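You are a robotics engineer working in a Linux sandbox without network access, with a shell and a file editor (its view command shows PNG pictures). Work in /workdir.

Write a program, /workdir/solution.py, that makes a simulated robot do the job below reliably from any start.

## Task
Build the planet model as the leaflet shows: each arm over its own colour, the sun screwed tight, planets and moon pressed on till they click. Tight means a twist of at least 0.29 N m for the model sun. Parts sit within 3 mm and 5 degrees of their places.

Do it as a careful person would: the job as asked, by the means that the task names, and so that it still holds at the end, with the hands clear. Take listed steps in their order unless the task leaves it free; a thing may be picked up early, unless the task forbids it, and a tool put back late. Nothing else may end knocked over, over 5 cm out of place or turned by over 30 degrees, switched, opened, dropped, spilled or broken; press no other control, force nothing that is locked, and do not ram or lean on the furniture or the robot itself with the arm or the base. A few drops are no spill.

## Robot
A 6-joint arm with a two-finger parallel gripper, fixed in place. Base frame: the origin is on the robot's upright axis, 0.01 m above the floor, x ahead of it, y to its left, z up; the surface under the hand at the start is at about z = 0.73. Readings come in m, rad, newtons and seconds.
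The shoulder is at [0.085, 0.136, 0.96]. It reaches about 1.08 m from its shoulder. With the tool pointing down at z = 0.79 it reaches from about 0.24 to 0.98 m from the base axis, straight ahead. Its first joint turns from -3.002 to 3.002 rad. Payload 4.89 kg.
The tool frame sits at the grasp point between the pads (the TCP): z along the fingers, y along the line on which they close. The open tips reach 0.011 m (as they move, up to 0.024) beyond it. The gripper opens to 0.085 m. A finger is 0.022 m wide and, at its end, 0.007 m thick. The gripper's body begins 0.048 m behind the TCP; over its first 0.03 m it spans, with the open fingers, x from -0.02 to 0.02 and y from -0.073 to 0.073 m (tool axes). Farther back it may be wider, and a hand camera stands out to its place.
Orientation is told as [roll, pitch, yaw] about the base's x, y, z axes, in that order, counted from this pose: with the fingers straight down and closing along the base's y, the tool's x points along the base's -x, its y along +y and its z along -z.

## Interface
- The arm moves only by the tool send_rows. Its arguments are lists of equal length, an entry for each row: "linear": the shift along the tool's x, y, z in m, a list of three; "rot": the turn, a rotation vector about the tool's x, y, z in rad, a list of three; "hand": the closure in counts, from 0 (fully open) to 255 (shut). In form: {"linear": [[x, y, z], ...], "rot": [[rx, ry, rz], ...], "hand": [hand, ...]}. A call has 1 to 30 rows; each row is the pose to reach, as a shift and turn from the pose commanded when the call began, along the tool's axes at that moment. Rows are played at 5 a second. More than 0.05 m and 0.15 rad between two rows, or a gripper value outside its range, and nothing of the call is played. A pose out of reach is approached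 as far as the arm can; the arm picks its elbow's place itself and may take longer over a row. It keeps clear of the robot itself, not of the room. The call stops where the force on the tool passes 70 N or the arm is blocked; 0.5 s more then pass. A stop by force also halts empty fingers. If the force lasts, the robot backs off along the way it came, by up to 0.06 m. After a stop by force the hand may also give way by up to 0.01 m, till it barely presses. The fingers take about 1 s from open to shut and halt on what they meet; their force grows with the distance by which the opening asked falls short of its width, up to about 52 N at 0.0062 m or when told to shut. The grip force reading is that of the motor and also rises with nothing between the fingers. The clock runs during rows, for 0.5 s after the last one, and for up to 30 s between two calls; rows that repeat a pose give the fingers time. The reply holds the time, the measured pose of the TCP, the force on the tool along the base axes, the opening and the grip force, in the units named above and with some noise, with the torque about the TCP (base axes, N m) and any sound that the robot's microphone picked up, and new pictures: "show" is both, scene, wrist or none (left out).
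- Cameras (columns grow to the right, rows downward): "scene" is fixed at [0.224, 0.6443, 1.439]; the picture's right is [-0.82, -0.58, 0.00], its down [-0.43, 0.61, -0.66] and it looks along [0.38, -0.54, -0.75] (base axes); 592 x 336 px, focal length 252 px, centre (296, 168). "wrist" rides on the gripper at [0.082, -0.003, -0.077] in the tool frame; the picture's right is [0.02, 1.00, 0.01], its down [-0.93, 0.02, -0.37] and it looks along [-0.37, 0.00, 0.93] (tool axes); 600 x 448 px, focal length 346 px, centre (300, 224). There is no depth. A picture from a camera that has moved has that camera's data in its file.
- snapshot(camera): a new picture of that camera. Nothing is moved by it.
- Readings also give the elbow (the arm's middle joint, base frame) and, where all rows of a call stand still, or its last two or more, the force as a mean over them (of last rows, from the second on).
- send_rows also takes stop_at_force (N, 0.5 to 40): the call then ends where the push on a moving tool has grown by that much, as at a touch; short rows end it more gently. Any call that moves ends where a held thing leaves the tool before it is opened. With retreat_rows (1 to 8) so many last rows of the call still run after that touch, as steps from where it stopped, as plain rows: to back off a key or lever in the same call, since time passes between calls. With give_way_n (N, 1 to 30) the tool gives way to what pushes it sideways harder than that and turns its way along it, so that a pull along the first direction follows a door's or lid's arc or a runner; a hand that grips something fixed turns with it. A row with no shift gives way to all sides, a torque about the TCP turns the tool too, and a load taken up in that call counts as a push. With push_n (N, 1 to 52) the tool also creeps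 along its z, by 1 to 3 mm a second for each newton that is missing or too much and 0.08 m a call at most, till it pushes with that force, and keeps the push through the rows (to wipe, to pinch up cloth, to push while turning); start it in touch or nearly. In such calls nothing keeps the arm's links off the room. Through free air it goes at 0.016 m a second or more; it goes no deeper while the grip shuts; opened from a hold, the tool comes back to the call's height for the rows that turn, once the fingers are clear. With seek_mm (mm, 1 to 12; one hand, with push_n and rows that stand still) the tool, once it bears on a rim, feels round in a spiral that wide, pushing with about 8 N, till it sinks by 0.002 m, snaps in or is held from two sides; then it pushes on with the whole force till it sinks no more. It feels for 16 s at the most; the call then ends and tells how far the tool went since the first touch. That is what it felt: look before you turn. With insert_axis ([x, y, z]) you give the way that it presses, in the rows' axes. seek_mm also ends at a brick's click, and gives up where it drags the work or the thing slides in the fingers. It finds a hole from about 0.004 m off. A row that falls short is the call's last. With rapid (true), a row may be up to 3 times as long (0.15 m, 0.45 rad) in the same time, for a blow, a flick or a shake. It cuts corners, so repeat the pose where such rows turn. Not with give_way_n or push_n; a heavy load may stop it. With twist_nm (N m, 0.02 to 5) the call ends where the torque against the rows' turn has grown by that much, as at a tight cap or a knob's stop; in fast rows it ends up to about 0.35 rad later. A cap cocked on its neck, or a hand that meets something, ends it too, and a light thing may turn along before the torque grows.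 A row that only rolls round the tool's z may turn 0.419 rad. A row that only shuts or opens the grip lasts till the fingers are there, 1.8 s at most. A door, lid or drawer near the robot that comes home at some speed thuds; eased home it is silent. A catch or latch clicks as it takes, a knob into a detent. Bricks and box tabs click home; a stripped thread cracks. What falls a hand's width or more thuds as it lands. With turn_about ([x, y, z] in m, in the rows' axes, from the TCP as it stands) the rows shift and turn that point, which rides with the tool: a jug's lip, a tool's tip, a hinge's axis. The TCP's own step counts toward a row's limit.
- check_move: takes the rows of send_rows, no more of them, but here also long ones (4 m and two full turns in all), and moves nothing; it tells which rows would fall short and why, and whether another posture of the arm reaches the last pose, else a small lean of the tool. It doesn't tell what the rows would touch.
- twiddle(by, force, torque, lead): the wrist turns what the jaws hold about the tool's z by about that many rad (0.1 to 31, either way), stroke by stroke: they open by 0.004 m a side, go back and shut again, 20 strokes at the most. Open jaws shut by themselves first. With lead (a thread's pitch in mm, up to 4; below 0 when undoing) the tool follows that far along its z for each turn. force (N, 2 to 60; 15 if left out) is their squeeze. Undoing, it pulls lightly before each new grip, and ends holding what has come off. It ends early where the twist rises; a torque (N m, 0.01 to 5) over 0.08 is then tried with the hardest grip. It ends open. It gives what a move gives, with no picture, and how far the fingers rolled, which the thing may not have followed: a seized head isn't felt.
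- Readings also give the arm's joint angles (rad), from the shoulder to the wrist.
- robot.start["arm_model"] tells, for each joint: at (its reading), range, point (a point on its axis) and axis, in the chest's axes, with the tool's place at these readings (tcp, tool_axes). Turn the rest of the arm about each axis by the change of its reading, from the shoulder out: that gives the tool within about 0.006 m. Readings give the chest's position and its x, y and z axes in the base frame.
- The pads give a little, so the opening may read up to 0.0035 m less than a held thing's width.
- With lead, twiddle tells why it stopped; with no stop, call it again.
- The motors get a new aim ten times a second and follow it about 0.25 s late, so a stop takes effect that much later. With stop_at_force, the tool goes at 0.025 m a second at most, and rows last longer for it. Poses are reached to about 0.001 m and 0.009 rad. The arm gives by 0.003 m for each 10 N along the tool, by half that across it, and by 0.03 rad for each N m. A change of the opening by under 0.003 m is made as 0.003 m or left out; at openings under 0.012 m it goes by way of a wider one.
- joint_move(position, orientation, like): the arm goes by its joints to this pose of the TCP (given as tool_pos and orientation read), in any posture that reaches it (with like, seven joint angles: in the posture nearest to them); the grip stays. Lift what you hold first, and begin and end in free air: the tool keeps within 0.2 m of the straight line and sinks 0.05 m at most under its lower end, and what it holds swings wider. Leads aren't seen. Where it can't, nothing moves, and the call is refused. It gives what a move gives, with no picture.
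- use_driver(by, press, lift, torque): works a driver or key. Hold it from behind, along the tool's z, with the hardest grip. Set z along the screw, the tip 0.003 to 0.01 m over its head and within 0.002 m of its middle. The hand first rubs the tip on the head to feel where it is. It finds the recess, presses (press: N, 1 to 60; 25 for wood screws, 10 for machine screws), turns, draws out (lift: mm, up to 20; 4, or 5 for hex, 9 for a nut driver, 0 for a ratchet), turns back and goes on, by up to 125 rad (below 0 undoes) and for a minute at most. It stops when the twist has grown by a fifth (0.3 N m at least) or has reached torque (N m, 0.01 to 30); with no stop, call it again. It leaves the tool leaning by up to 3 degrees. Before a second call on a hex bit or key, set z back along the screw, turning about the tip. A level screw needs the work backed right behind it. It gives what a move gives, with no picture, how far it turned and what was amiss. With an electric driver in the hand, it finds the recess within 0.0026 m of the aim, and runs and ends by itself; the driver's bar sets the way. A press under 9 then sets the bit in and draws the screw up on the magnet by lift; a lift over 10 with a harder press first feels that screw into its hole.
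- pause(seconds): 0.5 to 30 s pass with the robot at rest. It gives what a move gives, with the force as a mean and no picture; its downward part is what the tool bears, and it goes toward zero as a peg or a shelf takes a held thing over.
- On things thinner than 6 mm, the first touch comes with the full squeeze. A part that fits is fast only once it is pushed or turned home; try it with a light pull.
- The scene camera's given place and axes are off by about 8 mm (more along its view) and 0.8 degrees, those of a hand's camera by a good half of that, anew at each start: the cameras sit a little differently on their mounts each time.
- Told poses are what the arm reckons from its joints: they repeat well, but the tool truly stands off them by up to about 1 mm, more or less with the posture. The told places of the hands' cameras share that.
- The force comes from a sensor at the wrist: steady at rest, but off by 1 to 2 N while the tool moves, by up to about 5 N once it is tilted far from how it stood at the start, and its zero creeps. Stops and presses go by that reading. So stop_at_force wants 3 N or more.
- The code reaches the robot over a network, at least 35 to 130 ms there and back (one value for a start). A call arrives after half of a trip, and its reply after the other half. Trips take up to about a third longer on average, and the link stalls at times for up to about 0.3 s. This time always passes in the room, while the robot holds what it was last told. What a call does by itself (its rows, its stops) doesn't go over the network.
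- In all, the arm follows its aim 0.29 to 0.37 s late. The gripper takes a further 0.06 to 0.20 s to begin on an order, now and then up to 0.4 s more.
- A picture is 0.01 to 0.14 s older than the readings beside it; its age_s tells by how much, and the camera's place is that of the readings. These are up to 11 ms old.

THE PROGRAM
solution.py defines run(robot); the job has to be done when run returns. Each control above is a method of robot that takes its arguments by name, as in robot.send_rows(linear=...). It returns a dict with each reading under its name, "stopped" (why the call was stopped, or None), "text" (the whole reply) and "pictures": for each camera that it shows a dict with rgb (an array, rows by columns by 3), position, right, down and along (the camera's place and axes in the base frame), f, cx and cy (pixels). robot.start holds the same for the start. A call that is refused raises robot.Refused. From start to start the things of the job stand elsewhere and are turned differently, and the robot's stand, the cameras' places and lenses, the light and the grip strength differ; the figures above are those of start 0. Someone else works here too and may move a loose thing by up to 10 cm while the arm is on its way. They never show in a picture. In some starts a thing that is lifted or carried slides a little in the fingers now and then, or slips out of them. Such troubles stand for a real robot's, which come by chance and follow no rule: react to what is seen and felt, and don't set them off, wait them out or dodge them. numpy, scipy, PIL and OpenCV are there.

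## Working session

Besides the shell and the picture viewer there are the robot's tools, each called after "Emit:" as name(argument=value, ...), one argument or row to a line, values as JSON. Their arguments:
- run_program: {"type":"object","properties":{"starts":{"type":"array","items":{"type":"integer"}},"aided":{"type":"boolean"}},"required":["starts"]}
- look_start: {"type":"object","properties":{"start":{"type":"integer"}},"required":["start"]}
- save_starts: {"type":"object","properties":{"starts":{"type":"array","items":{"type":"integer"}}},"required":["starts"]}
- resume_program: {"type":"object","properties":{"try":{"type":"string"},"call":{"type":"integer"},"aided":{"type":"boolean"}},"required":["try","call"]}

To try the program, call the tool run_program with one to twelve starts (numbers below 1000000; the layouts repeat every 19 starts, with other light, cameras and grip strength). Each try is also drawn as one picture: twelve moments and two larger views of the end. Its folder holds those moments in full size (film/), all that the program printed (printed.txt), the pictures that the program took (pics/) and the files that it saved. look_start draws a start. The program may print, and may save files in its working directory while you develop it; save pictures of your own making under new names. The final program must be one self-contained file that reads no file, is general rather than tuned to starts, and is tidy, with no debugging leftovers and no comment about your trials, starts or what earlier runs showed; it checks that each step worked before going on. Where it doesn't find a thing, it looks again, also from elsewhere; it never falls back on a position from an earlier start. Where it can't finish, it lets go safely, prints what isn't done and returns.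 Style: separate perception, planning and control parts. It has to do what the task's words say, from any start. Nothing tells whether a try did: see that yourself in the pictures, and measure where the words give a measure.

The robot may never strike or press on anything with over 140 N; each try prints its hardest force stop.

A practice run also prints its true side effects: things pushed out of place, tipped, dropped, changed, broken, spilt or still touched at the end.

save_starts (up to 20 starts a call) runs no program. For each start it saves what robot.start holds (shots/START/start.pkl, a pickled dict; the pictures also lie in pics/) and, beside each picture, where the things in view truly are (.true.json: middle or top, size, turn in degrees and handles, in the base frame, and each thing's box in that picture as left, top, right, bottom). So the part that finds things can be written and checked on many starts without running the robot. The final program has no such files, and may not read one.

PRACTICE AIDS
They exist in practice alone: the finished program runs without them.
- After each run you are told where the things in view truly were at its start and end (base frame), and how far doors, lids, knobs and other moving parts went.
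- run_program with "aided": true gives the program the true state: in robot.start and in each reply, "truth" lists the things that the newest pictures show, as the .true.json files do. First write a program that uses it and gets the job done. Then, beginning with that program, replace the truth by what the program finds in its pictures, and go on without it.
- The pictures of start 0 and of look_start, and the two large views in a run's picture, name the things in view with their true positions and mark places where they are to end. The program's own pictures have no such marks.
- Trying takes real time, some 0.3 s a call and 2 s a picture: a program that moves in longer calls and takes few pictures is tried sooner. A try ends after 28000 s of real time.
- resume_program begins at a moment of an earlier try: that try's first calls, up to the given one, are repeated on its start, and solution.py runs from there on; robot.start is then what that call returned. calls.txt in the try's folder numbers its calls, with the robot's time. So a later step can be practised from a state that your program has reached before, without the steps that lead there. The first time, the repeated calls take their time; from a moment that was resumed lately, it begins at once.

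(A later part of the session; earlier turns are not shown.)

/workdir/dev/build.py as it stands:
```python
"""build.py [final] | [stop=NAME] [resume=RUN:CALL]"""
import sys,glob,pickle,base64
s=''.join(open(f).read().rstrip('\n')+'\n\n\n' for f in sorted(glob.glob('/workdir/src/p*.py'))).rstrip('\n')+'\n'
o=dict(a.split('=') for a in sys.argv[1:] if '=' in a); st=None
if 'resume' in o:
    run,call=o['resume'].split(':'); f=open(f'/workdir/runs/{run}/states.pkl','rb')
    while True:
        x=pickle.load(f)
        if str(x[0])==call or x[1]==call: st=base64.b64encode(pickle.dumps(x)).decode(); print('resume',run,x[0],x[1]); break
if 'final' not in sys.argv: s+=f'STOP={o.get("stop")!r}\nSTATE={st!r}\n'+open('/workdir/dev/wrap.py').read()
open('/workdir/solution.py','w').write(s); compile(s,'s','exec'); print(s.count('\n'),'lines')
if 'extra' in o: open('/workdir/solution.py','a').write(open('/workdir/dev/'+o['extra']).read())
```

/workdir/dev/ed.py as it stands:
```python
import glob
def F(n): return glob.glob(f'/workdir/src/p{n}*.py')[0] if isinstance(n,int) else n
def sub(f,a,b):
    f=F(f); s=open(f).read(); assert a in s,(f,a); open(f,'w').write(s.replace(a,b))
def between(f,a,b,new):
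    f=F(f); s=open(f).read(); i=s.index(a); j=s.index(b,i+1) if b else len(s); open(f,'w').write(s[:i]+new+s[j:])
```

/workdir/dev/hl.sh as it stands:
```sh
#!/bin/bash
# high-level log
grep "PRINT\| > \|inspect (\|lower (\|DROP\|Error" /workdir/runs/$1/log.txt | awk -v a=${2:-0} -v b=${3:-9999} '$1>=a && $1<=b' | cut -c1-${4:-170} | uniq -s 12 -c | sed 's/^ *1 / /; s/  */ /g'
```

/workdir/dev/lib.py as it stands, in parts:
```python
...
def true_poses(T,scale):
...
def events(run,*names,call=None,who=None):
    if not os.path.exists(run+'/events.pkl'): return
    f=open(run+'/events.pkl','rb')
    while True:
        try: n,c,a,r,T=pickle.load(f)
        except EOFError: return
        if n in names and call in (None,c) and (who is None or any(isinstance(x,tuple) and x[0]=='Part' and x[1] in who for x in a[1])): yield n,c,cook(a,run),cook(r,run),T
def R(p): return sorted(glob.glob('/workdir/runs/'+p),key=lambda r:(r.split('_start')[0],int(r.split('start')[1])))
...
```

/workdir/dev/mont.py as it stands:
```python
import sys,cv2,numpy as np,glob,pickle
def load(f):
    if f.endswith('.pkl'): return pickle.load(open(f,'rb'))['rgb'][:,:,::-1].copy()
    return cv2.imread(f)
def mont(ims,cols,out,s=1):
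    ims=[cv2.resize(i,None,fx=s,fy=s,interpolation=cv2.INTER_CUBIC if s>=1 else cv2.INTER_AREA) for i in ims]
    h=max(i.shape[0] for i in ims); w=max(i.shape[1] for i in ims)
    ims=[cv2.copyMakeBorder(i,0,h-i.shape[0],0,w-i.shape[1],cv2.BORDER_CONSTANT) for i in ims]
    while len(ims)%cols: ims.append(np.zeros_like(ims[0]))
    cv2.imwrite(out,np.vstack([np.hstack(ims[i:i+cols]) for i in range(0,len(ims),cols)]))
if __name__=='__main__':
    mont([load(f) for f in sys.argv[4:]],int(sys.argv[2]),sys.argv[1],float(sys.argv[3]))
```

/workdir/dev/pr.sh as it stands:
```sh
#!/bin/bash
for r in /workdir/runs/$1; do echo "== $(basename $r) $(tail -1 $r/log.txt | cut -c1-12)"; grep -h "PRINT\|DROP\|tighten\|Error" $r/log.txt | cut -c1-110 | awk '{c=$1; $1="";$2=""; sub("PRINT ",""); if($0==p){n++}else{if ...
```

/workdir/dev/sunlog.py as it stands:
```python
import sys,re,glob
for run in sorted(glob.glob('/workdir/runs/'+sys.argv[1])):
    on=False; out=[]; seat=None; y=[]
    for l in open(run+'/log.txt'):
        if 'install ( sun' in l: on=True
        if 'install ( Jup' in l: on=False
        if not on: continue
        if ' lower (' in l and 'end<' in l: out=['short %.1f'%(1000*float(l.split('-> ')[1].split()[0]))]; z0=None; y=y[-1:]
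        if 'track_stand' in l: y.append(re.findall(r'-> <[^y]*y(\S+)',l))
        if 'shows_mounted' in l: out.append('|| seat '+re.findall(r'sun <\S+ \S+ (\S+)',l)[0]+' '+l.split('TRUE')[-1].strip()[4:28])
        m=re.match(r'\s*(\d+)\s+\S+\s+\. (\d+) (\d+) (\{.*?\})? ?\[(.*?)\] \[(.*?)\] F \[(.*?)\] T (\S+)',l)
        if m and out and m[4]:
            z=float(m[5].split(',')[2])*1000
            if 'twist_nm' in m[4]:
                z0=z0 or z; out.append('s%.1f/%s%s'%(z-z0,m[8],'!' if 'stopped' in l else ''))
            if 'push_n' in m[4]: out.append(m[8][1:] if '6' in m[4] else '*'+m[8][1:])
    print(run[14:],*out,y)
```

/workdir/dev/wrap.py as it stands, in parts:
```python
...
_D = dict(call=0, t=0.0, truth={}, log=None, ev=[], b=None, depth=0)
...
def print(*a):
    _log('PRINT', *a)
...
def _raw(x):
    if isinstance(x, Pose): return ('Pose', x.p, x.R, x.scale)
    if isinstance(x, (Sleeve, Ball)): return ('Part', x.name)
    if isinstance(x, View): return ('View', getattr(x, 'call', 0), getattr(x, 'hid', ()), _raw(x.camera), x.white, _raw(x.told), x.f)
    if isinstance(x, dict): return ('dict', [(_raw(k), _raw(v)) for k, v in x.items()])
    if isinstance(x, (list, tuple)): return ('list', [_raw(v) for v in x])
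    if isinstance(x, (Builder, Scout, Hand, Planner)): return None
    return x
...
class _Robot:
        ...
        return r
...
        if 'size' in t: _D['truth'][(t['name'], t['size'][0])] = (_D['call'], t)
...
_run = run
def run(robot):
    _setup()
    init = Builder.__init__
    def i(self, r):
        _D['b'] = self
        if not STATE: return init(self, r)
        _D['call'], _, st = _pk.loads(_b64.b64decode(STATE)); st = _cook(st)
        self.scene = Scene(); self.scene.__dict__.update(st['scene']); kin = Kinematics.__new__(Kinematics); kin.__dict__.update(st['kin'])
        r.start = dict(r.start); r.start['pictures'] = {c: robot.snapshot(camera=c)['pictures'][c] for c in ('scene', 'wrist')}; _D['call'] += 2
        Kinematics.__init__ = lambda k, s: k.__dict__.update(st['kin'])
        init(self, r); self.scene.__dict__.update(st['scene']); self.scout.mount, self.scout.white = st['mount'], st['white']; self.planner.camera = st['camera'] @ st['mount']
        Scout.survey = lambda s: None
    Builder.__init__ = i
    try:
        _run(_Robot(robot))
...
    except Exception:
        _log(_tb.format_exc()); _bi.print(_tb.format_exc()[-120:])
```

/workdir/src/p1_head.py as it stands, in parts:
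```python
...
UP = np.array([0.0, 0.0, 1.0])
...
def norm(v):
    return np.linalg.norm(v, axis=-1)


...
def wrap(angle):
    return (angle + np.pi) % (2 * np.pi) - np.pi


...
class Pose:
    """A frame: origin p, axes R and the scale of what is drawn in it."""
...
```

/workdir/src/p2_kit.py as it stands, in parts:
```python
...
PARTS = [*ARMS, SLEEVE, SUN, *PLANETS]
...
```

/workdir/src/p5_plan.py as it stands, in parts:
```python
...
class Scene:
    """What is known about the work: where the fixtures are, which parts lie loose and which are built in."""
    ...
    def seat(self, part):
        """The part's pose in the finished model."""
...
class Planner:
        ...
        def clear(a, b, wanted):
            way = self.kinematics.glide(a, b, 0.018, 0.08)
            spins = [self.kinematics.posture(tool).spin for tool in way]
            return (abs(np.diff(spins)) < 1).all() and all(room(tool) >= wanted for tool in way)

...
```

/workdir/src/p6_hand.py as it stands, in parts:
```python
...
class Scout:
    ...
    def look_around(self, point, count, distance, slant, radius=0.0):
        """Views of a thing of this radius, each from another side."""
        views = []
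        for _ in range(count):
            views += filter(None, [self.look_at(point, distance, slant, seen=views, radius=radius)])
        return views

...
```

Emit:
resume_program(
  try="025_start17",
  call=194,
  aided=true,
)

```text
start 17: the program ran to its end; ended at 577 s after 69 calls; force stops 0; side effects: none; picture: runs/031_start17/film.png
truly, at the start (base frame, m): planet stand middle [0.774, 0.202, 0.83], turned -82.0 degrees; planet arm middle [0.894, 0.522, 0.768], turned 99.0 degrees; planet arm middle [0.843, 0.529, 0.768], turned 93.0 degrees; planet arm middle [0.796, 0.513, 0.768], turned 88.0 degrees; planet arm middle [0.745, 0.514, 0.768], turned -99.0 degrees; planet arm middle [0.679, 0.542, 0.768], turned -115.0 degrees; planet arm middle [0.684, 0.034, 0.768], turned -44.0 degrees; planet arm middle [0.605, 0.59, 0.768], turned -85.0 degrees; planet arm middle [0.616, 0.147, 0.768], turned -82.0 degrees; brass sleeve middle [0.651, 0.304, 0.762], turned -3.0 degrees; planet neptune middle [0.703, -0.084, 0.767], turned 35.0 degrees; planet uranus middle [0.63, -0.208, 0.767], turned -8.0 degrees; planet saturn middle [0.711, -0.22, 0.77], turned -147.0 degrees; planet jupiter middle [0.553, 0.113, 0.764], turned -178.0 degrees; planet venus middle [0.764, -0.085, 0.765], turned 18.0 degrees; planet mercury middle [0.579, -0.224, 0.763], turned -101.0 degrees
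truly, at the end (base frame, m): planet stand middle [0.774, 0.203, 0.83], turned -82.0 degrees; planet arm middle [0.829, 0.274, 0.79], turned 53.0 degrees; planet arm middle [0.838, 0.154, 0.85], turned -37.0 degrees; planet arm middle [0.796, 0.513, 0.768], turned 88.0 degrees; planet arm middle [0.745, 0.514, 0.768], turned -99.0 degrees; planet arm middle [0.679, 0.542, 0.768], turned -115.0 degrees; planet arm middle [0.684, 0.034, 0.768], turned -44.0 degrees; planet arm middle [0.605, 0.59, 0.768], turned -85.0 degrees; planet arm middle [0.643, -0.011, 0.768], turned -82.0 degrees; brass sleeve middle [0.651, 0.304, 0.762], turned -3.0 degrees; planet neptune middle [0.703, -0.084, 0.767], turned 35.0 degrees; planet uranus middle [0.63, -0.208, 0.767], turned -8.0 degrees; planet saturn middle [0.711, -0.22, 0.77], turned -147.0 degrees; planet jupiter middle [0.553, 0.113, 0.764], turned -178.0 degrees; planet venus middle [0.764, -0.085, 0.765], turned 18.0 degrees; planet mercury middle [0.579, -0.224, 0.763], turned -101.0 degrees
```

```bash
cd /workdir && dev/hl.sh 031_start17 | head -40
```

```text
 182 0.0 > install ( blue arm)
 184 415.5 > install ( teal arm)
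 200 453.7 inspect ( teal arm) -> <703.0 306.1 768.8 y-114.3 t175.4> 9.1s TRUE@200 [0.671, 0.233, 0.76] y-115.0 t175 z[0.737, 0.783]
 200 453.7 > rehouse ( teal arm)
 200 453.7 > pick ( teal arm (<61.9 0.0 162.0 y-180.0 t66.0> 0.009836 0.02184 [0. 0. 1.]))
 203 467.3 PRINT teal arm: it has been moved
 203 467.3 > install ( teal arm)
 211 486.1 inspect ( teal arm) -> <704.7 306.6 766.2 y-115.0 t174.8> 4.1s TRUE@211 [0.671, 0.233, 0.76] y-115.0 t175 z[0.737, 0.783]
 211 486.1 > rehouse ( teal arm)
 211 486.1 > pick ( teal arm (<67.4 0.0 162.0 y-180.0 t66.0> 0.009836 0.02184 [0. 0. 1.]))
 218 506.0 > set_down ( T14)
 225 521.8 lower ( <766.2 62.4 760.4 y150.0 t40.1> 0.006 3 0.0015) -> 0.001909 end<766.2 62.8 762.3 y150.2 t39.9>
 231 535.1 inspect ( teal arm) -> <770.4 60.2 752.7 y149.8 t0.2> 2.1s TRUE@231 [0.702, 0.1, 0.768] y150.0 t0 z[0.753, 0.782]
 231 535.1 > pick ( teal arm (<-0.0 0.0 24.4 y10.0 t180.0> 0.02951 0.04151 [0. 0. 1.]))
 244 566.7 lower ( <773.5 202.6 842.5 y-37.3 t0.0> 0.068 9 0.005) -> -0.002048 end<774.6 202.3 840.4 y-37.2 t0.3>
 248 573.6 PRINT Stopped: dev stop
 249 576.7 PRINT Not fitted: brown arm, orange arm, red arm, green arm, yellow arm, grey arm, sleeve, sun, Jupiter, Saturn, Uranus, Neptune, moon, Mercury, Venus, Earth,
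```

```bash
cd /workdir/dev && python - <<'E'
from ed import *
sub('/workdir/dev/wrap.py',"""    try: _run(_Robot(robot))
""","""    try:
        _run(_Robot(robot))
        if robot.start.get('truth'): _audit(robot)
""")
sub('/workdir/dev/wrap.py',"_run = run\n","""def _audit(robot):
    b = _D['b']; _D['truth'].clear()
    b.scout.look_around(b.scene.stand.p + UP * .08, 3, 0.42, 0.5)
    for t in robot.snapshot(camera='scene').get('truth') or []:
        if 'size' in t: _D['truth'][(t['name'], t['size'][0])] = (_D['call'], t)
    with open('events.pkl', 'ab') as o: _pk.dump(('audit', _D['call'], _raw([b.scene.stand, b.scene.sectors, b.scene.built]), None, dict(_D['truth'])), o)
_run = run
""")
E
cat > audit.py <<'E'
from lib import *
for run in R(sys.argv[1]):
    for n,c,a,r,T in events(run,'audit'):
        sc=Scene(); sc.stand,sc.sectors,built=a; s=sc.stand.scale
        t=[t for (n,z),(c,t) in T.items() if 'stand' in n][0]
        dy=(t['yaw']-np.degrees(sc.stand.yaw)+22.5)%45-22.5
        sc.stand=Pose([*t['centre'][:2],t['foot_top_z'][0]],sc.stand.R,s)
        P=true_poses([t for c,t in T.values()],s); out=[]; worst=0
        for k in PARTS:
            if k not in P: out.append(k.name+' unseen'); continue
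            S=sc.seat(k); d=(P[k].p-S.p)*1000+(UP*4 if k.name=='Saturn' else 0); y=np.degrees(wrap(P[k].yaw-S.yaw))*isinstance(k,Arm); tl=P[k].t['tilt']
            worst=max(worst,norm(d))
            if norm(d)>2.5 or abs(y)>2.5 or tl>2: out.append('%s %s y%.0f t%d'%(k.name,d.round(1),y,tl))
        print(run[14:],len(built),'stand dy %.1f worst %.1f'%(dy,worst),*out,sep=' | ')
E
cd ..; python dev/build.py
```

```text
2125 lines
```

Emit:
run_program(
  starts=[44,45,46,47,48,49,50,51,52,53,54,55],
  aided=true,
)

```text
start 44: the program ran to its end; ended at 1486 s after 707 calls; force stops 0; side effects: none; picture: runs/032_start44/film.png
truly, at the start (base frame, m): planet stand middle [0.452, 0.582, 0.816], turned 35.0 degrees; planet arm middle [0.354, 0.844, 0.754], turned -49.0 degrees; planet arm middle [0.32, 0.818, 0.754], turned 125.0 degrees; planet arm middle [0.296, 0.762, 0.754], turned 128.0 degrees; planet arm middle [0.224, 0.75, 0.754], turned -44.0 degrees; planet arm middle [0.207, 0.68, 0.754], turned 102.0 degrees; planet arm middle [0.585, 0.294, 0.754], turned -104.0 degrees; planet arm middle [0.16, 0.627, 0.754], turned 136.0 degrees; planet arm middle [0.344, 0.462, 0.754], turned -158.0 degrees; brass sleeve middle [0.175, 0.559, 0.74], turned -124.0 degrees; planet neptune middle [0.895, 0.212, 0.743], turned -139.0 degrees; planet uranus middle [0.754, 0.26, 0.754], turned 7.0 degrees; planet saturn middle [0.83, 0.345, 0.764], turned 70.0 degrees; planet jupiter middle [0.413, 0.417, 0.759], turned -15.0 degrees; planet mars middle [0.595, 0.203, 0.749], turned -25.0 degrees; planet earth middle [0.691, 0.539, 0.752], turned 75.0 degrees
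truly, at the end (base frame, m): planet stand middle [0.452, 0.58, 0.816], turned 36.0 degrees; planet arm middle [0.365, 0.594, 0.78], turned 171.0 degrees; planet arm middle [0.465, 0.658, 0.792], turned 81.0 degrees; planet arm middle [0.492, 0.525, 0.803], turned -54.0 degrees; planet arm middle [0.419, 0.626, 0.815], turned 126.0 degrees; planet arm middle [0.416, 0.554, 0.827], turned -144.0 degrees; planet arm middle [0.489, 0.592, 0.839], turned 36.0 degrees; planet arm middle [0.448, 0.553, 0.85], turned -99.0 degrees; planet arm middle [0.472, 0.577, 0.862], turned -10.0 degrees; brass sleeve middle [0.452, 0.58, 0.869], turned -144.0 degrees; planet neptune middle [0.267, 0.61, 0.8], turned -78.0 degrees; planet uranus middle [0.478, 0.746, 0.813], turned 44.0 degrees; planet saturn middle [0.538, 0.462, 0.827], turned 76.0 degrees; planet jupiter middle [0.381, 0.679, 0.842], turned -9.0 degrees; planet mars middle [0.371, 0.521, 0.844], turned -1.0 degrees; planet earth middle [0.519, 0.629, 0.858], turned 141.0 degrees

start 45: the program ran to its end; ended at 1458 s after 676 calls; force stops 0; side effects: none; picture: runs/032_start45/film.png
truly, at the start (base frame, m): planet stand middle [0.605, 0.225, 0.821], turned 126.0 degrees; planet arm middle [0.872, 0.542, 0.761], turned -111.0 degrees; planet arm middle [0.758, 0.517, 0.764], turned -81.0 degrees; planet arm middle [0.709, 0.476, 0.764], turned -81.0 degrees; planet arm middle [0.653, 0.509, 0.764], turned -83.0 degrees; planet arm middle [0.605, 0.51, 0.764], turned 95.0 degrees; planet arm middle [0.623, -0.06, 0.764], turned -57.0 degrees; planet arm middle [0.548, 0.554, 0.764], turned 28.0 degrees; planet arm middle [0.553, 0.005, 0.764], turned 89.0 degrees; brass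 sleeve middle [0.538, 0.38, 0.759], turned 62.0 degrees; planet neptune middle [0.804, -0.096, 0.762], turned -36.0 degrees; planet uranus middle [0.714, -0.241, 0.755], turned 12.0 degrees; planet saturn middle [0.839, -0.217, 0.757], turned -47.0 degrees; planet jupiter middle [0.595, 0.054, 0.768], turned -126.0 degrees; planet mars middle [0.622, -0.239, 0.751], turned -46.0 degrees; planet earth middle [0.809, 0.272, 0.761], turned -133.0 degrees
truly, at the end (base frame, m): planet stand middle [0.608, 0.222, 0.821], turned 116.0 degrees; planet arm middle [0.581, 0.143, 0.788], turned -109.0 degrees; planet arm middle [0.539, 0.246, 0.799], turned 161.0 degrees; planet arm middle [0.666, 0.249, 0.81], turned 26.0 degrees; planet arm middle [0.561, 0.199, 0.821], turned -154.0 degrees; planet arm middle [0.627, 0.184, 0.832], turned -64.0 degrees; planet arm middle [0.604, 0.257, 0.843], turned 115.0 degrees; planet arm middle [0.633, 0.213, 0.854], turned -20.0 degrees; planet arm middle [0.615, 0.239, 0.865], turned 70.0 degrees; brass sleeve middle [0.608, 0.222, 0.871], turned 25.0 degrees; planet neptune middle [0.55, 0.056, 0.807], turned -28.0 degrees; planet uranus middle [0.46, 0.274, 0.819], turned 10.0 degrees; planet saturn middle [0.732, 0.281, 0.832], turned -48.0 degrees; planet jupiter middle [0.505, 0.172, 0.846], turned 147.0 degrees; planet mars middle [0.649, 0.137, 0.848], turned -50.0 degrees; planet earth middle [0.575, 0.292, 0.861], turned 72.0 degrees

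start 46: the program ran to its end; ended at 1321 s after 624 calls; force stops 0; side effects: none; picture: runs/032_start46/film.png
truly, at the start (base frame, m): planet stand middle [0.633, 0.088, 0.831], turned 98.0 degrees; planet arm middle [0.801, 0.338, 0.771], turned 89.0 degrees; planet arm middle [0.705, 0.41, 0.771], turned 88.0 degrees; planet arm middle [0.757, 0.427, 0.771], turned -105.0 degrees; planet arm middle [0.666, 0.422, 0.771], turned 79.0 degrees; planet arm middle [0.589, 0.39, 0.771], turned 79.0 degrees; planet arm middle [0.56, -0.137, 0.771], turned 109.0 degrees; planet arm middle [0.547, 0.448, 0.771], turned 111.0 degrees; planet arm middle [0.631, -0.091, 0.771], turned -158.0 degrees; brass sleeve middle [0.523, 0.221, 0.766], turned 126.0 degrees; planet neptune middle [0.8, -0.179, 0.77], turned -37.0 degrees; planet uranus middle [0.498, -0.186, 0.771], turned 133.0 degrees; planet saturn middle [0.767, -0.286, 0.772], turned 6.0 degrees; planet jupiter middle [0.579, -0.052, 0.776], turned 177.0 degrees; planet mars middle [0.659, -0.194, 0.767], turned 106.0 degrees; planet venus middle [0.698, -0.277, 0.768], turned -66.0 degrees
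truly, at the end (base frame, m): planet stand middle [0.633, 0.091, 0.831], turned 97.0 degrees; planet arm middle [0.58, 0.024, 0.796], turned -128.0 degrees; planet arm middle [0.573, 0.139, 0.808], turned 142.0 degrees; planet arm middle [0.699, 0.099, 0.819], turned 7.0 degrees; planet arm middle [0.579, 0.085, 0.831], turned -173.0 degrees; planet arm middle [0.639, 0.048, 0.842], turned -83.0 degrees; planet arm middle [0.641, 0.128, 0.854], turned 97.0 degrees; planet arm middle [0.654, 0.074, 0.865], turned -38.0 degrees; planet arm middle [0.645, 0.106, 0.877], turned 52.0 degrees; brass sleeve middle [0.633, 0.091, 0.883], turned 96.0 degrees; planet neptune middle [0.52, -0.052, 0.816], turned -30.0 degrees; planet uranus middle [0.505, 0.192, 0.828], turned 139.0 degrees; planet saturn middle [0.775, 0.108, 0.842], turned 6.0 degrees; planet jupiter middle [0.515, 0.077, 0.857], turned -177.0 degrees; planet mars middle [0.645, -0.006, 0.859], turned 127.0 degrees; planet earth middle [0.624, 0.171, 0.872], turned -133.0 degrees

start 47: the program ran to its end; ended at 1517 s after 674 calls; force stops 0; side effects: none; picture: runs/032_start47/film.png
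truly, at the start (base frame, m): planet stand middle [0.669, 0.156, 0.815], turned -118.0 degrees; planet arm middle [0.863, 0.484, 0.756], turned 102.0 degrees; planet arm middle [0.773, 0.497, 0.756], turned 79.0 degrees; planet arm middle [0.824, 0.501, 0.756], turned 94.0 degrees; planet arm middle [0.71, 0.495, 0.756], turned 100.0 degrees; planet arm middle [0.588, 0.592, 0.756], turned -141.0 degrees; planet arm middle [0.661, -0.035, 0.756], turned -66.0 degrees; planet arm middle [0.63, 0.482, 0.756], turned -3.0 degrees; planet arm middle [0.601, -0.062, 0.756], turned 126.0 degrees; brass sleeve middle [0.688, 0.343, 0.75], turned -71.0 degrees; planet neptune middle [0.814, -0.115, 0.753], turned -66.0 degrees; planet uranus middle [0.653, -0.222, 0.755], turned -28.0 degrees; planet saturn middle [0.84, -0.244, 0.747], turned -164.0 degrees; planet jupiter middle [0.738, 0.008, 0.76], turned -148.0 degrees; planet mars middle [0.773, -0.088, 0.751], turned -50.0 degrees; planet earth middle [0.947, -0.097, 0.744], turned -75.0 degrees
truly, at the end (base frame, m): planet stand middle [0.67, 0.159, 0.815], turned -123.0 degrees; planet arm middle [0.754, 0.177, 0.78], turned 12.0 degrees; planet arm middle [0.686, 0.084, 0.792], turned -78.0 degrees; planet arm middle [0.615, 0.195, 0.803], turned 147.0 degrees; planet arm middle [0.716, 0.129, 0.815], turned -33.0 degrees; planet arm middle [0.694, 0.196, 0.826], turned 57.0 degrees; planet arm middle [0.641, 0.136, 0.838], turned -123.0 degrees; planet arm middle [0.665, 0.185, 0.849], turned 102.0 degrees; planet arm middle [0.652, 0.155, 0.86], turned -169.0 degrees; brass sleeve middle [0.67, 0.159, 0.867], turned -33.0 degrees; planet neptune middle [0.848, 0.197, 0.8], turned -74.0 degrees; planet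 uranus middle [0.704, 0.0, 0.812], turned -31.0 degrees; planet saturn middle [0.551, 0.236, 0.826], turned -174.0 degrees; planet jupiter middle [0.77, 0.095, 0.841], turned 119.0 degrees; planet mars middle [0.723, 0.241, 0.843], turned -54.0 degrees; planet earth middle [0.626, 0.092, 0.856], turned 12.0 degrees

start 48: the program ran to its end; ended at 1230 s after 582 calls; force stops 0; side effects: none; picture: runs/032_start48/film.png
truly, at the start (base frame, m): planet stand middle [0.593, 0.198, 0.811], turned 141.0 degrees; planet arm middle [0.871, 0.519, 0.753], turned 63.0 degrees; planet arm middle [0.73, 0.441, 0.753], turned 87.0 degrees; planet arm middle [0.789, 0.426, 0.753], turned 106.0 degrees; planet arm middle [0.637, 0.528, 0.753], turned -174.0 degrees; planet arm middle [0.639, 0.444, 0.753], turned 166.0 degrees; planet arm middle [0.677, 0.007, 0.753], turned 14.0 degrees; planet arm middle [0.552, 0.456, 0.753], turned 41.0 degrees; planet arm middle [0.552, -0.08, 0.753], turned -9.0 degrees; brass sleeve middle [0.51, 0.349, 0.739], turned 171.0 degrees; planet neptune middle [0.744, -0.271, 0.752], turned -94.0 degrees; planet uranus middle [0.786, -0.27, 0.752], turned -79.0 degrees; planet saturn middle [0.662, -0.313, 0.745], turned -73.0 degrees; planet jupiter middle [0.557, 0.007, 0.757], turned -120.0 degrees; planet mars middle [0.602, -0.225, 0.748], turned -94.0 degrees; planet earth middle [0.755, 0.116, 0.75], turned 81.0 degrees
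truly, at the end (base frame, m): planet stand middle [0.592, 0.195, 0.811], turned 141.0 degrees; planet arm middle [0.601, 0.111, 0.777], turned -84.0 degrees; planet arm middle [0.517, 0.187, 0.788], turned -174.0 degrees; planet arm middle [0.632, 0.245, 0.799], turned 51.0 degrees; planet arm middle [0.558, 0.153, 0.811], turned -129.0 degrees; planet arm middle [0.625, 0.168, 0.822], turned -39.0 degrees; planet arm middle [0.572, 0.225, 0.833], turned 141.0 degrees; planet arm middle [0.618, 0.197, 0.844], turned 6.0 degrees; planet arm middle [0.59, 0.213, 0.855], turned 96.0 degrees; brass sleeve middle [0.592, 0.195, 0.861], turned 141.0 degrees; planet neptune middle [0.611, 0.018, 0.797], turned -88.0 degrees; planet uranus middle [0.434, 0.177, 0.808], turned -73.0 degrees; planet saturn middle [0.678, 0.303, 0.822], turned -87.0 degrees; planet jupiter middle [0.519, 0.104, 0.836], turned -99.0 degrees; planet mars middle [0.666, 0.135, 0.838], turned -58.0 degrees; planet earth middle [0.53, 0.244, 0.851], turned 72.0 degrees

start 49: the program ran to its end; ended at 1381 s after 630 calls; force stops 0; side effects: none; picture: runs/032_start49/film.png
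truly, at the start (base frame, m): planet stand middle [0.667, 0.239, 0.815], turned -42.0 degrees; planet arm middle [0.826, 0.572, 0.755], turned -72.0 degrees; planet arm middle [0.698, 0.529, 0.755], turned 86.0 degrees; planet arm middle [0.756, 0.541, 0.755], turned 87.0 degrees; planet arm middle [0.647, 0.522, 0.755], turned 93.0 degrees; planet arm middle [0.576, 0.521, 0.755], turned -93.0 degrees; planet arm middle [0.611, -0.026, 0.755], turned -144.0 degrees; planet arm middle [0.467, 0.538, 0.746], turned 88.0 degrees; planet arm middle [0.549, 0.032, 0.755], turned 106.0 degrees; brass sleeve middle [0.515, 0.362, 0.749], turned 163.0 degrees; planet neptune middle [0.768, -0.127, 0.754], turned 5.0 degrees; planet uranus middle [0.738, -0.178, 0.754], turned -50.0 degrees; planet saturn middle [0.591, -0.117, 0.757], turned 111.0 degrees; planet jupiter middle [0.641, 0.082, 0.759], turned -2.0 degrees; planet mars middle [0.783, -0.183, 0.75], turned -123.0 degrees; planet earth middle [0.826, 0.331, 0.752], turned 97.0 degrees
truly, at the end (base frame, m): planet stand middle [0.669, 0.239, 0.815], turned -42.0 degrees; planet arm middle [0.664, 0.326, 0.78], turned 93.0 degrees; planet arm middle [0.746, 0.244, 0.791], turned 3.0 degrees; planet arm middle [0.624, 0.189, 0.803], turned -132.0 degrees; planet arm middle [0.705, 0.281, 0.815], turned 49.0 degrees; planet arm middle [0.635, 0.269, 0.826], turned 139.0 degrees; planet arm middle [0.687, 0.207, 0.838], turned -42.0 degrees; planet arm middle [0.642, 0.238, 0.849], turned -177.0 degrees; planet arm middle [0.669, 0.22, 0.861], turned -87.0 degrees; brass sleeve middle [0.669, 0.239, 0.867], turned 137.0 degrees; planet neptune middle [0.658, 0.423, 0.8], turned 8.0 degrees; planet uranus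 middle [0.833, 0.249, 0.812], turned -46.0 degrees; planet saturn middle [0.573, 0.132, 0.826], turned 114.0 degrees; planet jupiter middle [0.748, 0.329, 0.841], turned 2.0 degrees; planet mars middle [0.594, 0.305, 0.843], turned -119.0 degrees; planet earth middle [0.729, 0.185, 0.857], turned 160.0 degrees

start 50: the program ran to its end; ended at 1209 s after 562 calls; force stops 0; side effects: none; picture: runs/032_start50/film.png
truly, at the start (base frame, m): planet stand middle [0.744, 0.237, 0.829], turned -84.0 degrees; planet arm middle [0.777, 0.546, 0.769], turned 94.0 degrees; planet arm middle [0.899, 0.54, 0.769], turned -88.0 degrees; planet arm middle [0.838, 0.534, 0.769], turned 98.0 degrees; planet arm middle [0.725, 0.563, 0.769], turned 87.0 degrees; planet arm middle [0.642, 0.62, 0.769], turned -3.0 degrees; planet arm middle [0.578, 0.157, 0.769], turned 120.0 degrees; planet arm middle [0.651, 0.525, 0.769], turned -59.0 degrees; planet arm middle [0.693, 0.098, 0.769], turned -115.0 degrees; brass sleeve middle [0.721, 0.428, 0.764], turned 45.0 degrees; planet neptune middle [0.859, -0.079, 0.768], turned 160.0 degrees; planet uranus middle [0.64, -0.166, 0.768], turned -14.0 degrees; planet saturn middle [0.768, -0.163, 0.771], turned -129.0 degrees; planet jupiter middle [0.608, 0.309, 0.774], turned -155.0 degrees; planet mars middle [0.673, -0.117, 0.764], turned 146.0 degrees; planet earth middle [0.905, -0.15, 0.758], turned 180.0 degrees
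truly, at the end (base frame, m): planet stand middle [0.745, 0.235, 0.829], turned -85.0 degrees; planet arm middle [0.8, 0.302, 0.794], turned 51.0 degrees; planet arm middle [0.804, 0.187, 0.805], turned -40.0 degrees; planet arm middle [0.679, 0.229, 0.817], turned -174.0 degrees; planet arm middle [0.799, 0.241, 0.828], turned 6.0 degrees; planet arm middle [0.741, 0.279, 0.84], turned 96.0 degrees; planet arm middle [0.737, 0.199, 0.851], turned -85.0 degrees; planet arm middle [0.725, 0.253, 0.863], turned 141.0 degrees; planet arm middle [0.733, 0.221, 0.874], turned -130.0 degrees; brass sleeve middle [0.745, 0.236, 0.88], turned 5.0 degrees; planet neptune middle [0.861, 0.376, 0.814], turned 166.0 degrees; planet uranus middle [0.871, 0.132, 0.826], turned -8.0 degrees; planet saturn middle [0.604, 0.222, 0.84], turned -124.0 degrees; planet jupiter middle [0.863, 0.247, 0.854], turned -149.0 degrees; planet mars middle [0.736, 0.333, 0.856], turned 166.0 degrees; planet earth middle [0.752, 0.155, 0.87], turned 126.0 degrees

start 51: the program ran to its end; ended at 1154 s after 563 calls; force stops 0; side effects: none; picture: runs/032_start51/film.png
truly, at the start (base frame, m): planet stand middle [0.661, 0.143, 0.82], turned 85.0 degrees; planet arm middle [0.835, 0.379, 0.761], turned 72.0 degrees; planet arm middle [0.964, 0.381, 0.761], turned 82.0 degrees; planet arm middle [0.901, 0.382, 0.761], turned 74.0 degrees; planet arm middle [0.8, 0.399, 0.761], turned -102.0 degrees; planet arm middle [0.747, 0.401, 0.761], turned 92.0 degrees; planet arm middle [0.802, -0.033, 0.761], turned -3.0 degrees; planet arm middle [0.661, 0.408, 0.761], turned -104.0 degrees; planet arm middle [0.614, -0.028, 0.761], turned 62.0 degrees; brass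 sleeve middle [0.681, 0.289, 0.756], turned -43.0 degrees; planet neptune middle [0.605, -0.234, 0.76], turned -126.0 degrees; planet uranus middle [0.824, -0.28, 0.76], turned -103.0 degrees; planet saturn middle [0.844, -0.348, 0.754], turned 163.0 degrees; planet jupiter middle [0.604, -0.124, 0.766], turned 150.0 degrees; planet mars middle [0.777, -0.356, 0.748], turned 73.0 degrees; planet earth middle [0.92, 0.071, 0.758], turned -73.0 degrees
truly, at the end (base frame, m): planet stand middle [0.667, 0.143, 0.82], turned 84.0 degrees; planet arm middle [0.601, 0.09, 0.785], turned -141.0 degrees; planet arm middle [0.619, 0.202, 0.797], turned 129.0 degrees; planet arm middle [0.732, 0.137, 0.808], turned -6.0 degrees; planet arm middle [0.613, 0.149, 0.819], turned 174.0 degrees; planet arm middle [0.662, 0.1, 0.831], turned -96.0 degrees; planet arm middle [0.682, 0.177, 0.842], turned 84.0 degrees; planet arm middle [0.684, 0.123, 0.853], turned -51.0 degrees; planet arm middle [0.682, 0.155, 0.865], turned 39.0 degrees; brass sleeve middle [0.667, 0.144, 0.871], turned -6.0 degrees; planet neptune middle [0.528, 0.03, 0.805], turned -117.0 degrees; planet uranus middle [0.566, 0.268, 0.817], turned -108.0 degrees; planet saturn middle [0.806, 0.129, 0.831], turned -173.0 degrees; planet jupiter middle [0.55, 0.155, 0.845], turned 144.0 degrees; planet mars middle [0.657, 0.048, 0.847], turned 82.0 degrees; planet earth middle [0.675, 0.222, 0.86], turned -79.0 degrees

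start 52: the program ran to its end; ended at 1828 s after 883 calls; force stops 0; side effects: none; picture: runs/032_start52/film.png
truly, at the start (base frame, m): planet stand middle [0.444, -0.417, 0.825], turned -164.0 degrees; planet arm middle [0.878, -0.422, 0.764], turned -136.0 degrees; planet arm middle [0.883, -0.339, 0.764], turned 31.0 degrees; planet arm middle [0.83, -0.314, 0.764], turned -155.0 degrees; planet arm middle [0.82, -0.245, 0.764], turned 35.0 degrees; planet arm middle [0.75, -0.21, 0.764], turned 58.0 degrees; planet arm middle [0.338, -0.553, 0.764], turned -135.0 degrees; planet arm middle [0.708, -0.165, 0.764], turned -112.0 degrees; planet arm middle [0.301, -0.494, 0.764], turned -119.0 degrees; brass sleeve middle [0.587, -0.307, 0.759], turned 55.0 degrees; planet neptune middle [0.396, -0.752, 0.763], turned -137.0 degrees; planet uranus middle [0.224, -0.879, 0.754], turned 28.0 degrees; planet saturn middle [0.205, -0.746, 0.756], turned 64.0 degrees; planet jupiter middle [0.367, -0.632, 0.769], turned 2.0 degrees; planet earth middle [0.738, -0.618, 0.752], turned -9.0 degrees; planet venus middle [0.211, -0.571, 0.761], turned 28.0 degrees
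truly, at the end (base frame, m): planet stand middle [0.444, -0.419, 0.825], turned -165.0 degrees; planet arm middle [0.519, -0.465, 0.789], turned -31.0 degrees; planet arm middle [0.405, -0.486, 0.801], turned -120.0 degrees; planet arm middle [0.427, -0.354, 0.813], turned 105.0 degrees; planet arm middle [0.458, -0.473, 0.824], turned -75.0 degrees; planet arm middle [0.487, -0.408, 0.836], turned 15.0 degrees; planet arm middle [0.407, -0.417, 0.848], turned -165.0 degrees; planet arm middle [0.458, -0.396, 0.859], turned 59.0 degrees; planet arm middle [0.428, -0.409, 0.871], turned 149.0 degrees; brass sleeve middle [0.444, -0.419, 0.877], turned 14.0 degrees; planet neptune middle [0.602, -0.515, 0.81], turned -138.0 degrees; planet uranus middle [0.361, -0.561, 0.822], turned 14.0 degrees; planet saturn middle [0.408, -0.28, 0.836], turned 59.0 degrees; planet jupiter middle [0.474, -0.536, 0.851], turned 2.0 degrees; planet earth middle [0.365, -0.44, 0.867], turned 79.0 degrees; planet venus middle [0.477, -0.364, 0.878], turned 27.0 degrees

start 53: the program ran to its end; ended at 1703 s after 800 calls; force stops 0; side effects: none; picture: runs/032_start53/film.png
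truly, at the start (base frame, m): planet stand middle [0.614, 0.224, 0.817], turned 45.0 degrees; planet arm middle [0.823, 0.534, 0.757], turned -88.0 degrees; planet arm middle [0.728, 0.526, 0.757], turned 89.0 degrees; planet arm middle [0.778, 0.544, 0.757], turned 82.0 degrees; planet arm middle [0.671, 0.556, 0.757], turned -100.0 degrees; planet arm middle [0.556, 0.515, 0.757], turned 27.0 degrees; planet arm middle [0.607, -0.012, 0.757], turned 6.0 degrees; planet arm middle [0.546, 0.607, 0.757], turned 1.0 degrees; planet arm middle [0.494, -0.006, 0.749], turned 116.0 degrees; brass sleeve middle [0.568, 0.446, 0.752], turned -149.0 degrees; planet neptune middle [0.697, -0.272, 0.746], turned -8.0 degrees; planet uranus middle [0.792, -0.137, 0.757], turned -95.0 degrees; planet saturn middle [0.748, -0.071, 0.767], turned 84.0 degrees; planet jupiter middle [0.709, 0.032, 0.762], turned -153.0 degrees; planet mars middle [0.819, -0.024, 0.752], turned 99.0 degrees; planet venus middle [0.642, -0.103, 0.754], turned 79.0 degrees
truly, at the end (base frame, m): planet stand middle [0.616, 0.225, 0.817], turned 46.0 degrees; planet arm middle [0.53, 0.223, 0.782], turned -179.0 degrees; planet arm middle [0.615, 0.301, 0.793], turned 91.0 degrees; planet arm middle [0.663, 0.179, 0.805], turned -44.0 degrees; planet arm middle [0.577, 0.262, 0.816], turned 136.0 degrees; planet arm middle [0.586, 0.193, 0.828], turned -134.0 degrees; planet arm middle [0.649, 0.242, 0.839], turned 46.0 degrees; planet arm middle [0.616, 0.198, 0.851], turned -89.0 degrees; planet arm middle [0.635, 0.225, 0.862], turned 1.0 degrees; brass sleeve middle [0.616, 0.225, 0.868], turned -134.0 degrees; planet neptune middle [0.435, 0.221, 0.802], turned -14.0 degrees; planet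 uranus middle [0.613, 0.387, 0.814], turned -94.0 degrees; planet saturn middle [0.718, 0.127, 0.828], turned 85.0 degrees; planet jupiter middle [0.531, 0.307, 0.842], turned -152.0 degrees; planet mars middle [0.549, 0.155, 0.844], turned 113.0 degrees; planet venus middle [0.617, 0.162, 0.869], turned 80.0 degrees

start 54: the program ran to its end; ended at 1810 s after 884 calls; force stops 0; side effects: none; picture: runs/032_start54/film.png
truly, at the start (base frame, m): planet stand middle [0.678, 0.185, 0.824], turned 178.0 degrees; planet arm middle [0.75, 0.46, 0.763], turned -81.0 degrees; planet arm middle [0.869, 0.445, 0.763], turned -100.0 degrees; planet arm middle [0.8, 0.449, 0.763], turned 88.0 degrees; planet arm middle [0.676, 0.477, 0.763], turned 98.0 degrees; planet arm middle [0.623, 0.433, 0.763], turned 76.0 degrees; planet arm middle [0.559, -0.113, 0.763], turned -66.0 degrees; planet arm middle [0.545, 0.44, 0.763], turned 61.0 degrees; planet arm middle [0.65, 0.016, 0.763], turned 161.0 degrees; brass sleeve middle [0.496, 0.046, 0.749], turned 180.0 degrees; planet neptune middle [0.829, -0.18, 0.762], turned 112.0 degrees; planet uranus middle [0.642, -0.268, 0.762], turned -163.0 degrees; planet saturn middle [0.736, -0.169, 0.773], turned -129.0 degrees; planet jupiter middle [0.528, 0.109, 0.768], turned -114.0 degrees; planet venus middle [0.595, -0.233, 0.76], turned -154.0 degrees; model sun middle [0.543, -0.282, 0.772], turned 83.0 degrees
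truly, at the end (base frame, m): planet stand middle [0.68, 0.183, 0.824], turned 178.0 degrees; planet arm middle [0.74, 0.118, 0.789], turned -47.0 degrees; planet arm middle [0.622, 0.129, 0.8], turned -137.0 degrees; planet arm middle [0.682, 0.251, 0.812], turned 88.0 degrees; planet arm middle [0.678, 0.127, 0.824], turned -92.0 degrees; planet arm middle [0.725, 0.182, 0.836], turned -2.0 degrees; planet arm middle [0.644, 0.196, 0.847], turned 178.0 degrees; planet arm middle [0.7, 0.202, 0.859], turned 43.0 degrees; planet arm middle [0.666, 0.197, 0.871], turned 133.0 degrees; brass sleeve middle [0.68, 0.183, 0.877], turned -93.0 degrees; planet neptune middle [0.807, 0.046, 0.809], turned 110.0 degrees; planet uranus middle [0.557, 0.069, 0.822], turned -165.0 degrees; planet saturn middle [0.684, 0.329, 0.836], turned -131.0 degrees; planet jupiter middle [0.675, 0.061, 0.851], turned -115.0 degrees; planet mars middle [0.78, 0.18, 0.853], turned 9.0 degrees; planet earth middle [0.597, 0.186, 0.867], turned -150.0 degrees

start 55: the program ran to its end; ended at 1231 s after 596 calls; force stops 0; side effects: none; picture: runs/032_start55/film.png
truly, at the start (base frame, m): planet stand middle [0.774, 0.203, 0.83], turned -82.0 degrees; planet arm middle [0.894, 0.523, 0.768], turned 99.0 degrees; planet arm middle [0.842, 0.529, 0.768], turned 93.0 degrees; planet arm middle [0.796, 0.513, 0.768], turned 88.0 degrees; planet arm middle [0.745, 0.514, 0.768], turned -99.0 degrees; planet arm middle [0.679, 0.543, 0.768], turned -115.0 degrees; planet arm middle [0.684, 0.034, 0.768], turned -44.0 degrees; planet arm middle [0.604, 0.591, 0.768], turned -85.0 degrees; planet arm middle [0.616, 0.147, 0.768], turned -82.0 degrees; brass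 sleeve middle [0.651, 0.304, 0.762], turned -2.0 degrees; planet neptune middle [0.703, -0.084, 0.767], turned 35.0 degrees; planet uranus middle [0.63, -0.208, 0.767], turned -8.0 degrees; planet saturn middle [0.712, -0.219, 0.77], turned -147.0 degrees; planet jupiter middle [0.553, 0.113, 0.764], turned -178.0 degrees; planet mars middle [0.718, -0.157, 0.763], turned -15.0 degrees; planet earth middle [0.809, 0.018, 0.765], turned 114.0 degrees
truly, at the end (base frame, m): planet stand middle [0.773, 0.202, 0.83], turned -82.0 degrees; planet arm middle [0.828, 0.274, 0.794], turned 53.0 degrees; planet arm middle [0.837, 0.154, 0.806], turned -37.0 degrees; planet arm middle [0.706, 0.193, 0.818], turned -172.0 degrees; planet arm middle [0.83, 0.21, 0.83], turned 8.0 degrees; planet arm middle [0.767, 0.248, 0.841], turned 98.0 degrees; planet arm middle [0.767, 0.164, 0.853], turned -82.0 degrees; planet arm middle [0.752, 0.22, 0.865], turned 142.0 degrees; planet arm middle [0.761, 0.187, 0.877], turned -127.0 degrees; brass sleeve middle [0.774, 0.202, 0.884], turned 7.0 degrees; planet neptune middle [0.888, 0.353, 0.815], turned 43.0 degrees; planet uranus middle [0.908, 0.1, 0.827], turned 0.0 degrees; planet saturn middle [0.628, 0.183, 0.842], turned -139.0 degrees; planet jupiter middle [0.896, 0.219, 0.857], turned -170.0 degrees; planet mars middle [0.76, 0.303, 0.859], turned -22.0 degrees; planet earth middle [0.785, 0.12, 0.873], turned -178.0 degrees
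```

```bash
cd /workdir; dev/pr.sh '032*'; cd dev; python audit.py '032*'; python sunlog.py '032*' | sed 's/ s-*[0-9.]*\/-*[0-9.]* / /g; s/ s-*[0-9.]*\/-*[0-9.]* / /g; s/||.* \[\[/[[/'
```

```text
== 032_start44  706 1485.9 
98 teal arm: it doesn't go down the post; 123 teal arm: it slipped out of the fingers; 424 tighten () -> 0.4; 700 The model is built.
== 032_start45  675 1457.8 
358 tighten () -> 0.43; 669 The model is built.
== 032_start46  623 1320.9 
326 tighten () -> 0.39; 617 The model is built.
== 032_start47  673 1516.7 
339 tighten () -> 0.41; 667 The model is built.
== 032_start48  581 1230.0 
324 tighten () -> 0.41; 575 The model is built.
== 032_start49  629 1381.1 
109 brown arm: it has been moved; 267 sleeve: it doesn't go down the post; 388 tighten () -> 0.51; 623 The model is built.
== 032_start50  561 1209.2 
323 tighten () -> 0.39; 555 The model is built.
== 032_start51  562 1153.9 
317 tighten () -> 0.4; 556 The model is built.
== 032_start52  882 1827.4 
359 tighten () -> 0.42; 633 Uranus: its hole doesn't find the pin; 876 The model is built.
== 032_start53  799 1702.6 
116 brown arm: it doesn't go down the post; 359 tighten () -> 0.4; 590 Earth: the fingers met something on the way down x6; 731 Mars: its hole doesn't find the pin; 793 Not fitted: Earth.
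== 032_start54  883 1810.2 
188 green arm: it slipped out of the fingers; 327 green arm: it is nowhere to be seen; 645 tighten () -> 0.34; 877 The model is built.
== 032_start55  595 1230.7 
357 tighten () -> 0.46; 589 The model is built.
032_start44 | 19 | stand dy -0.1 worst 1.2 | sun unseen | moon unseen | Mercury unseen | Venus unseen
032_start45 | 19 | stand dy 0.5 worst 1.2 | sun unseen | moon unseen | Mercury unseen | Venus unseen
032_start46 | 19 | stand dy 0.2 worst 1.1 | sun unseen | moon unseen | Mercury unseen | Venus unseen
032_start47 | 19 | stand dy -0.2 worst 1.1 | sun unseen | moon unseen | Mercury unseen | Venus unseen
032_start48 | 19 | stand dy -0.5 worst 1.5 | sun unseen | moon unseen | Mercury unseen | Venus unseen
032_start49 | 19 | stand dy -0.3 worst 1.6 | sun unseen | moon unseen | Mercury unseen | Venus unseen
032_start50 | 19 | stand dy -0.4 worst 1.5 | sun unseen | moon unseen | Mercury unseen | Venus unseen
032_start51 | 19 | stand dy -0.3 worst 1.2 | sun unseen | moon unseen | Mercury unseen | Venus unseen
032_start52 | 19 | stand dy 0.4 worst 2.8 | sun unseen | Neptune [-1.1 -2.5  0.3] y-0 t0 | moon unseen | Mercury unseen
032_start53 | 18 | stand dy -0.1 worst 528.6 | sun unseen | moon unseen | Earth [ 195.3 -477.9 -113.6] y0 t90
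032_start54 | 19 | stand dy -0.2 worst 1.5 | sun unseen | moon unseen | Mercury unseen | Venus unseen
032_start55 | 19 | stand dy 0.2 worst 1.6 | sun unseen | moon unseen | Mercury unseen | Venus unseen
032_start44 short 5.2 s-1.9/-0.01 s-3.4/-0.11! *.13 *.18 *.21 *.23 *.26 *.34 *.4 [['34.5'], ['35.0']]
032_start45 short 7.2 s-2.4/0.02 s-5.4/-0.11! *.13 *.18 *.21 *.25 *.22 *.3 *.11 *.25 *.09 *0.11 *.34 *.35 *.42 [['36.0'], [], [], ['25.3'], ['25.3']]
032_start46 short 6.9 s-1.8/0.01 s-5.2/-0.11! *.12 *.14 *.17 *.25 *.28 *.32 *.38 [['8.1'], ['6.5']]
032_start47 short 4.5 s-2.3/0.05 s-3.6/-0.09! *.09 *.1 *.12 *.14 *.16 *.19 *.22 *.24 *.27 *.29 *.27 *.12 *.24 *.21 *.41 [['17.4'], ['12.2']]
032_start48 short 5.9 s-1.8/0.02 s-4.9/-0.12! *.13 *.14 *.19 *.21 *.23 *.21 *.29 *.33 *.37 *.4 [['6.3'], ['6.3']]
032_start49 short 5.5 s-1.9/0.03 s-5.0/-0.1! *.14 *.17 *.2 *.19 *.24 *.3 *.31 *.32 *.34 *.34 *.49 [['3.1'], ['3.4']]
032_start50 short 5.2 s-2.5/0.04 s-4.3/-0.09! *.17 *.19 *.23 *.25 *.29 *.31 *.32 *.4 [['5.9'], ['5.5']]
032_start51 short 10.5 s-1.8/0.04 s-4.6/-0.15! *.18 *.19 *.23 *.26 *.3 *.32 *.39 [['40.3'], ['40.1']]
032_start52 short 5.6 s-2.0/0.04 s-3.6/-0.07! *.08 *.08 *.12 *.15 *.18 *.23 *.25 *.25 *.29 *.19 *.4 [['15.9'], ['14.6']]
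032_start53 short 10.6 s-2.5/0.06 s-6.0/0.05 s-5.9/-0.08! *.14 *.16 *.2 *.22 *.25 *.3 *.34 *.41 [['0.2'], ['1.2']]
032_start54 short 7.3 s-2.1/0.0 s-5.5/-0.14! *.17 *.22 *.25 *.27 *.33 *.25 *.13 *.13 *.32 [['-1.6'], ['-2.0']]
032_start55 short 4.4 s-2.2/0.01 s-3.2/-0.11! *.08 *.1 *.12 *.14 *.18 *.2 *.25 *.15 *.31 *.23 *.43 [['7.7'], ['7.4']]
```

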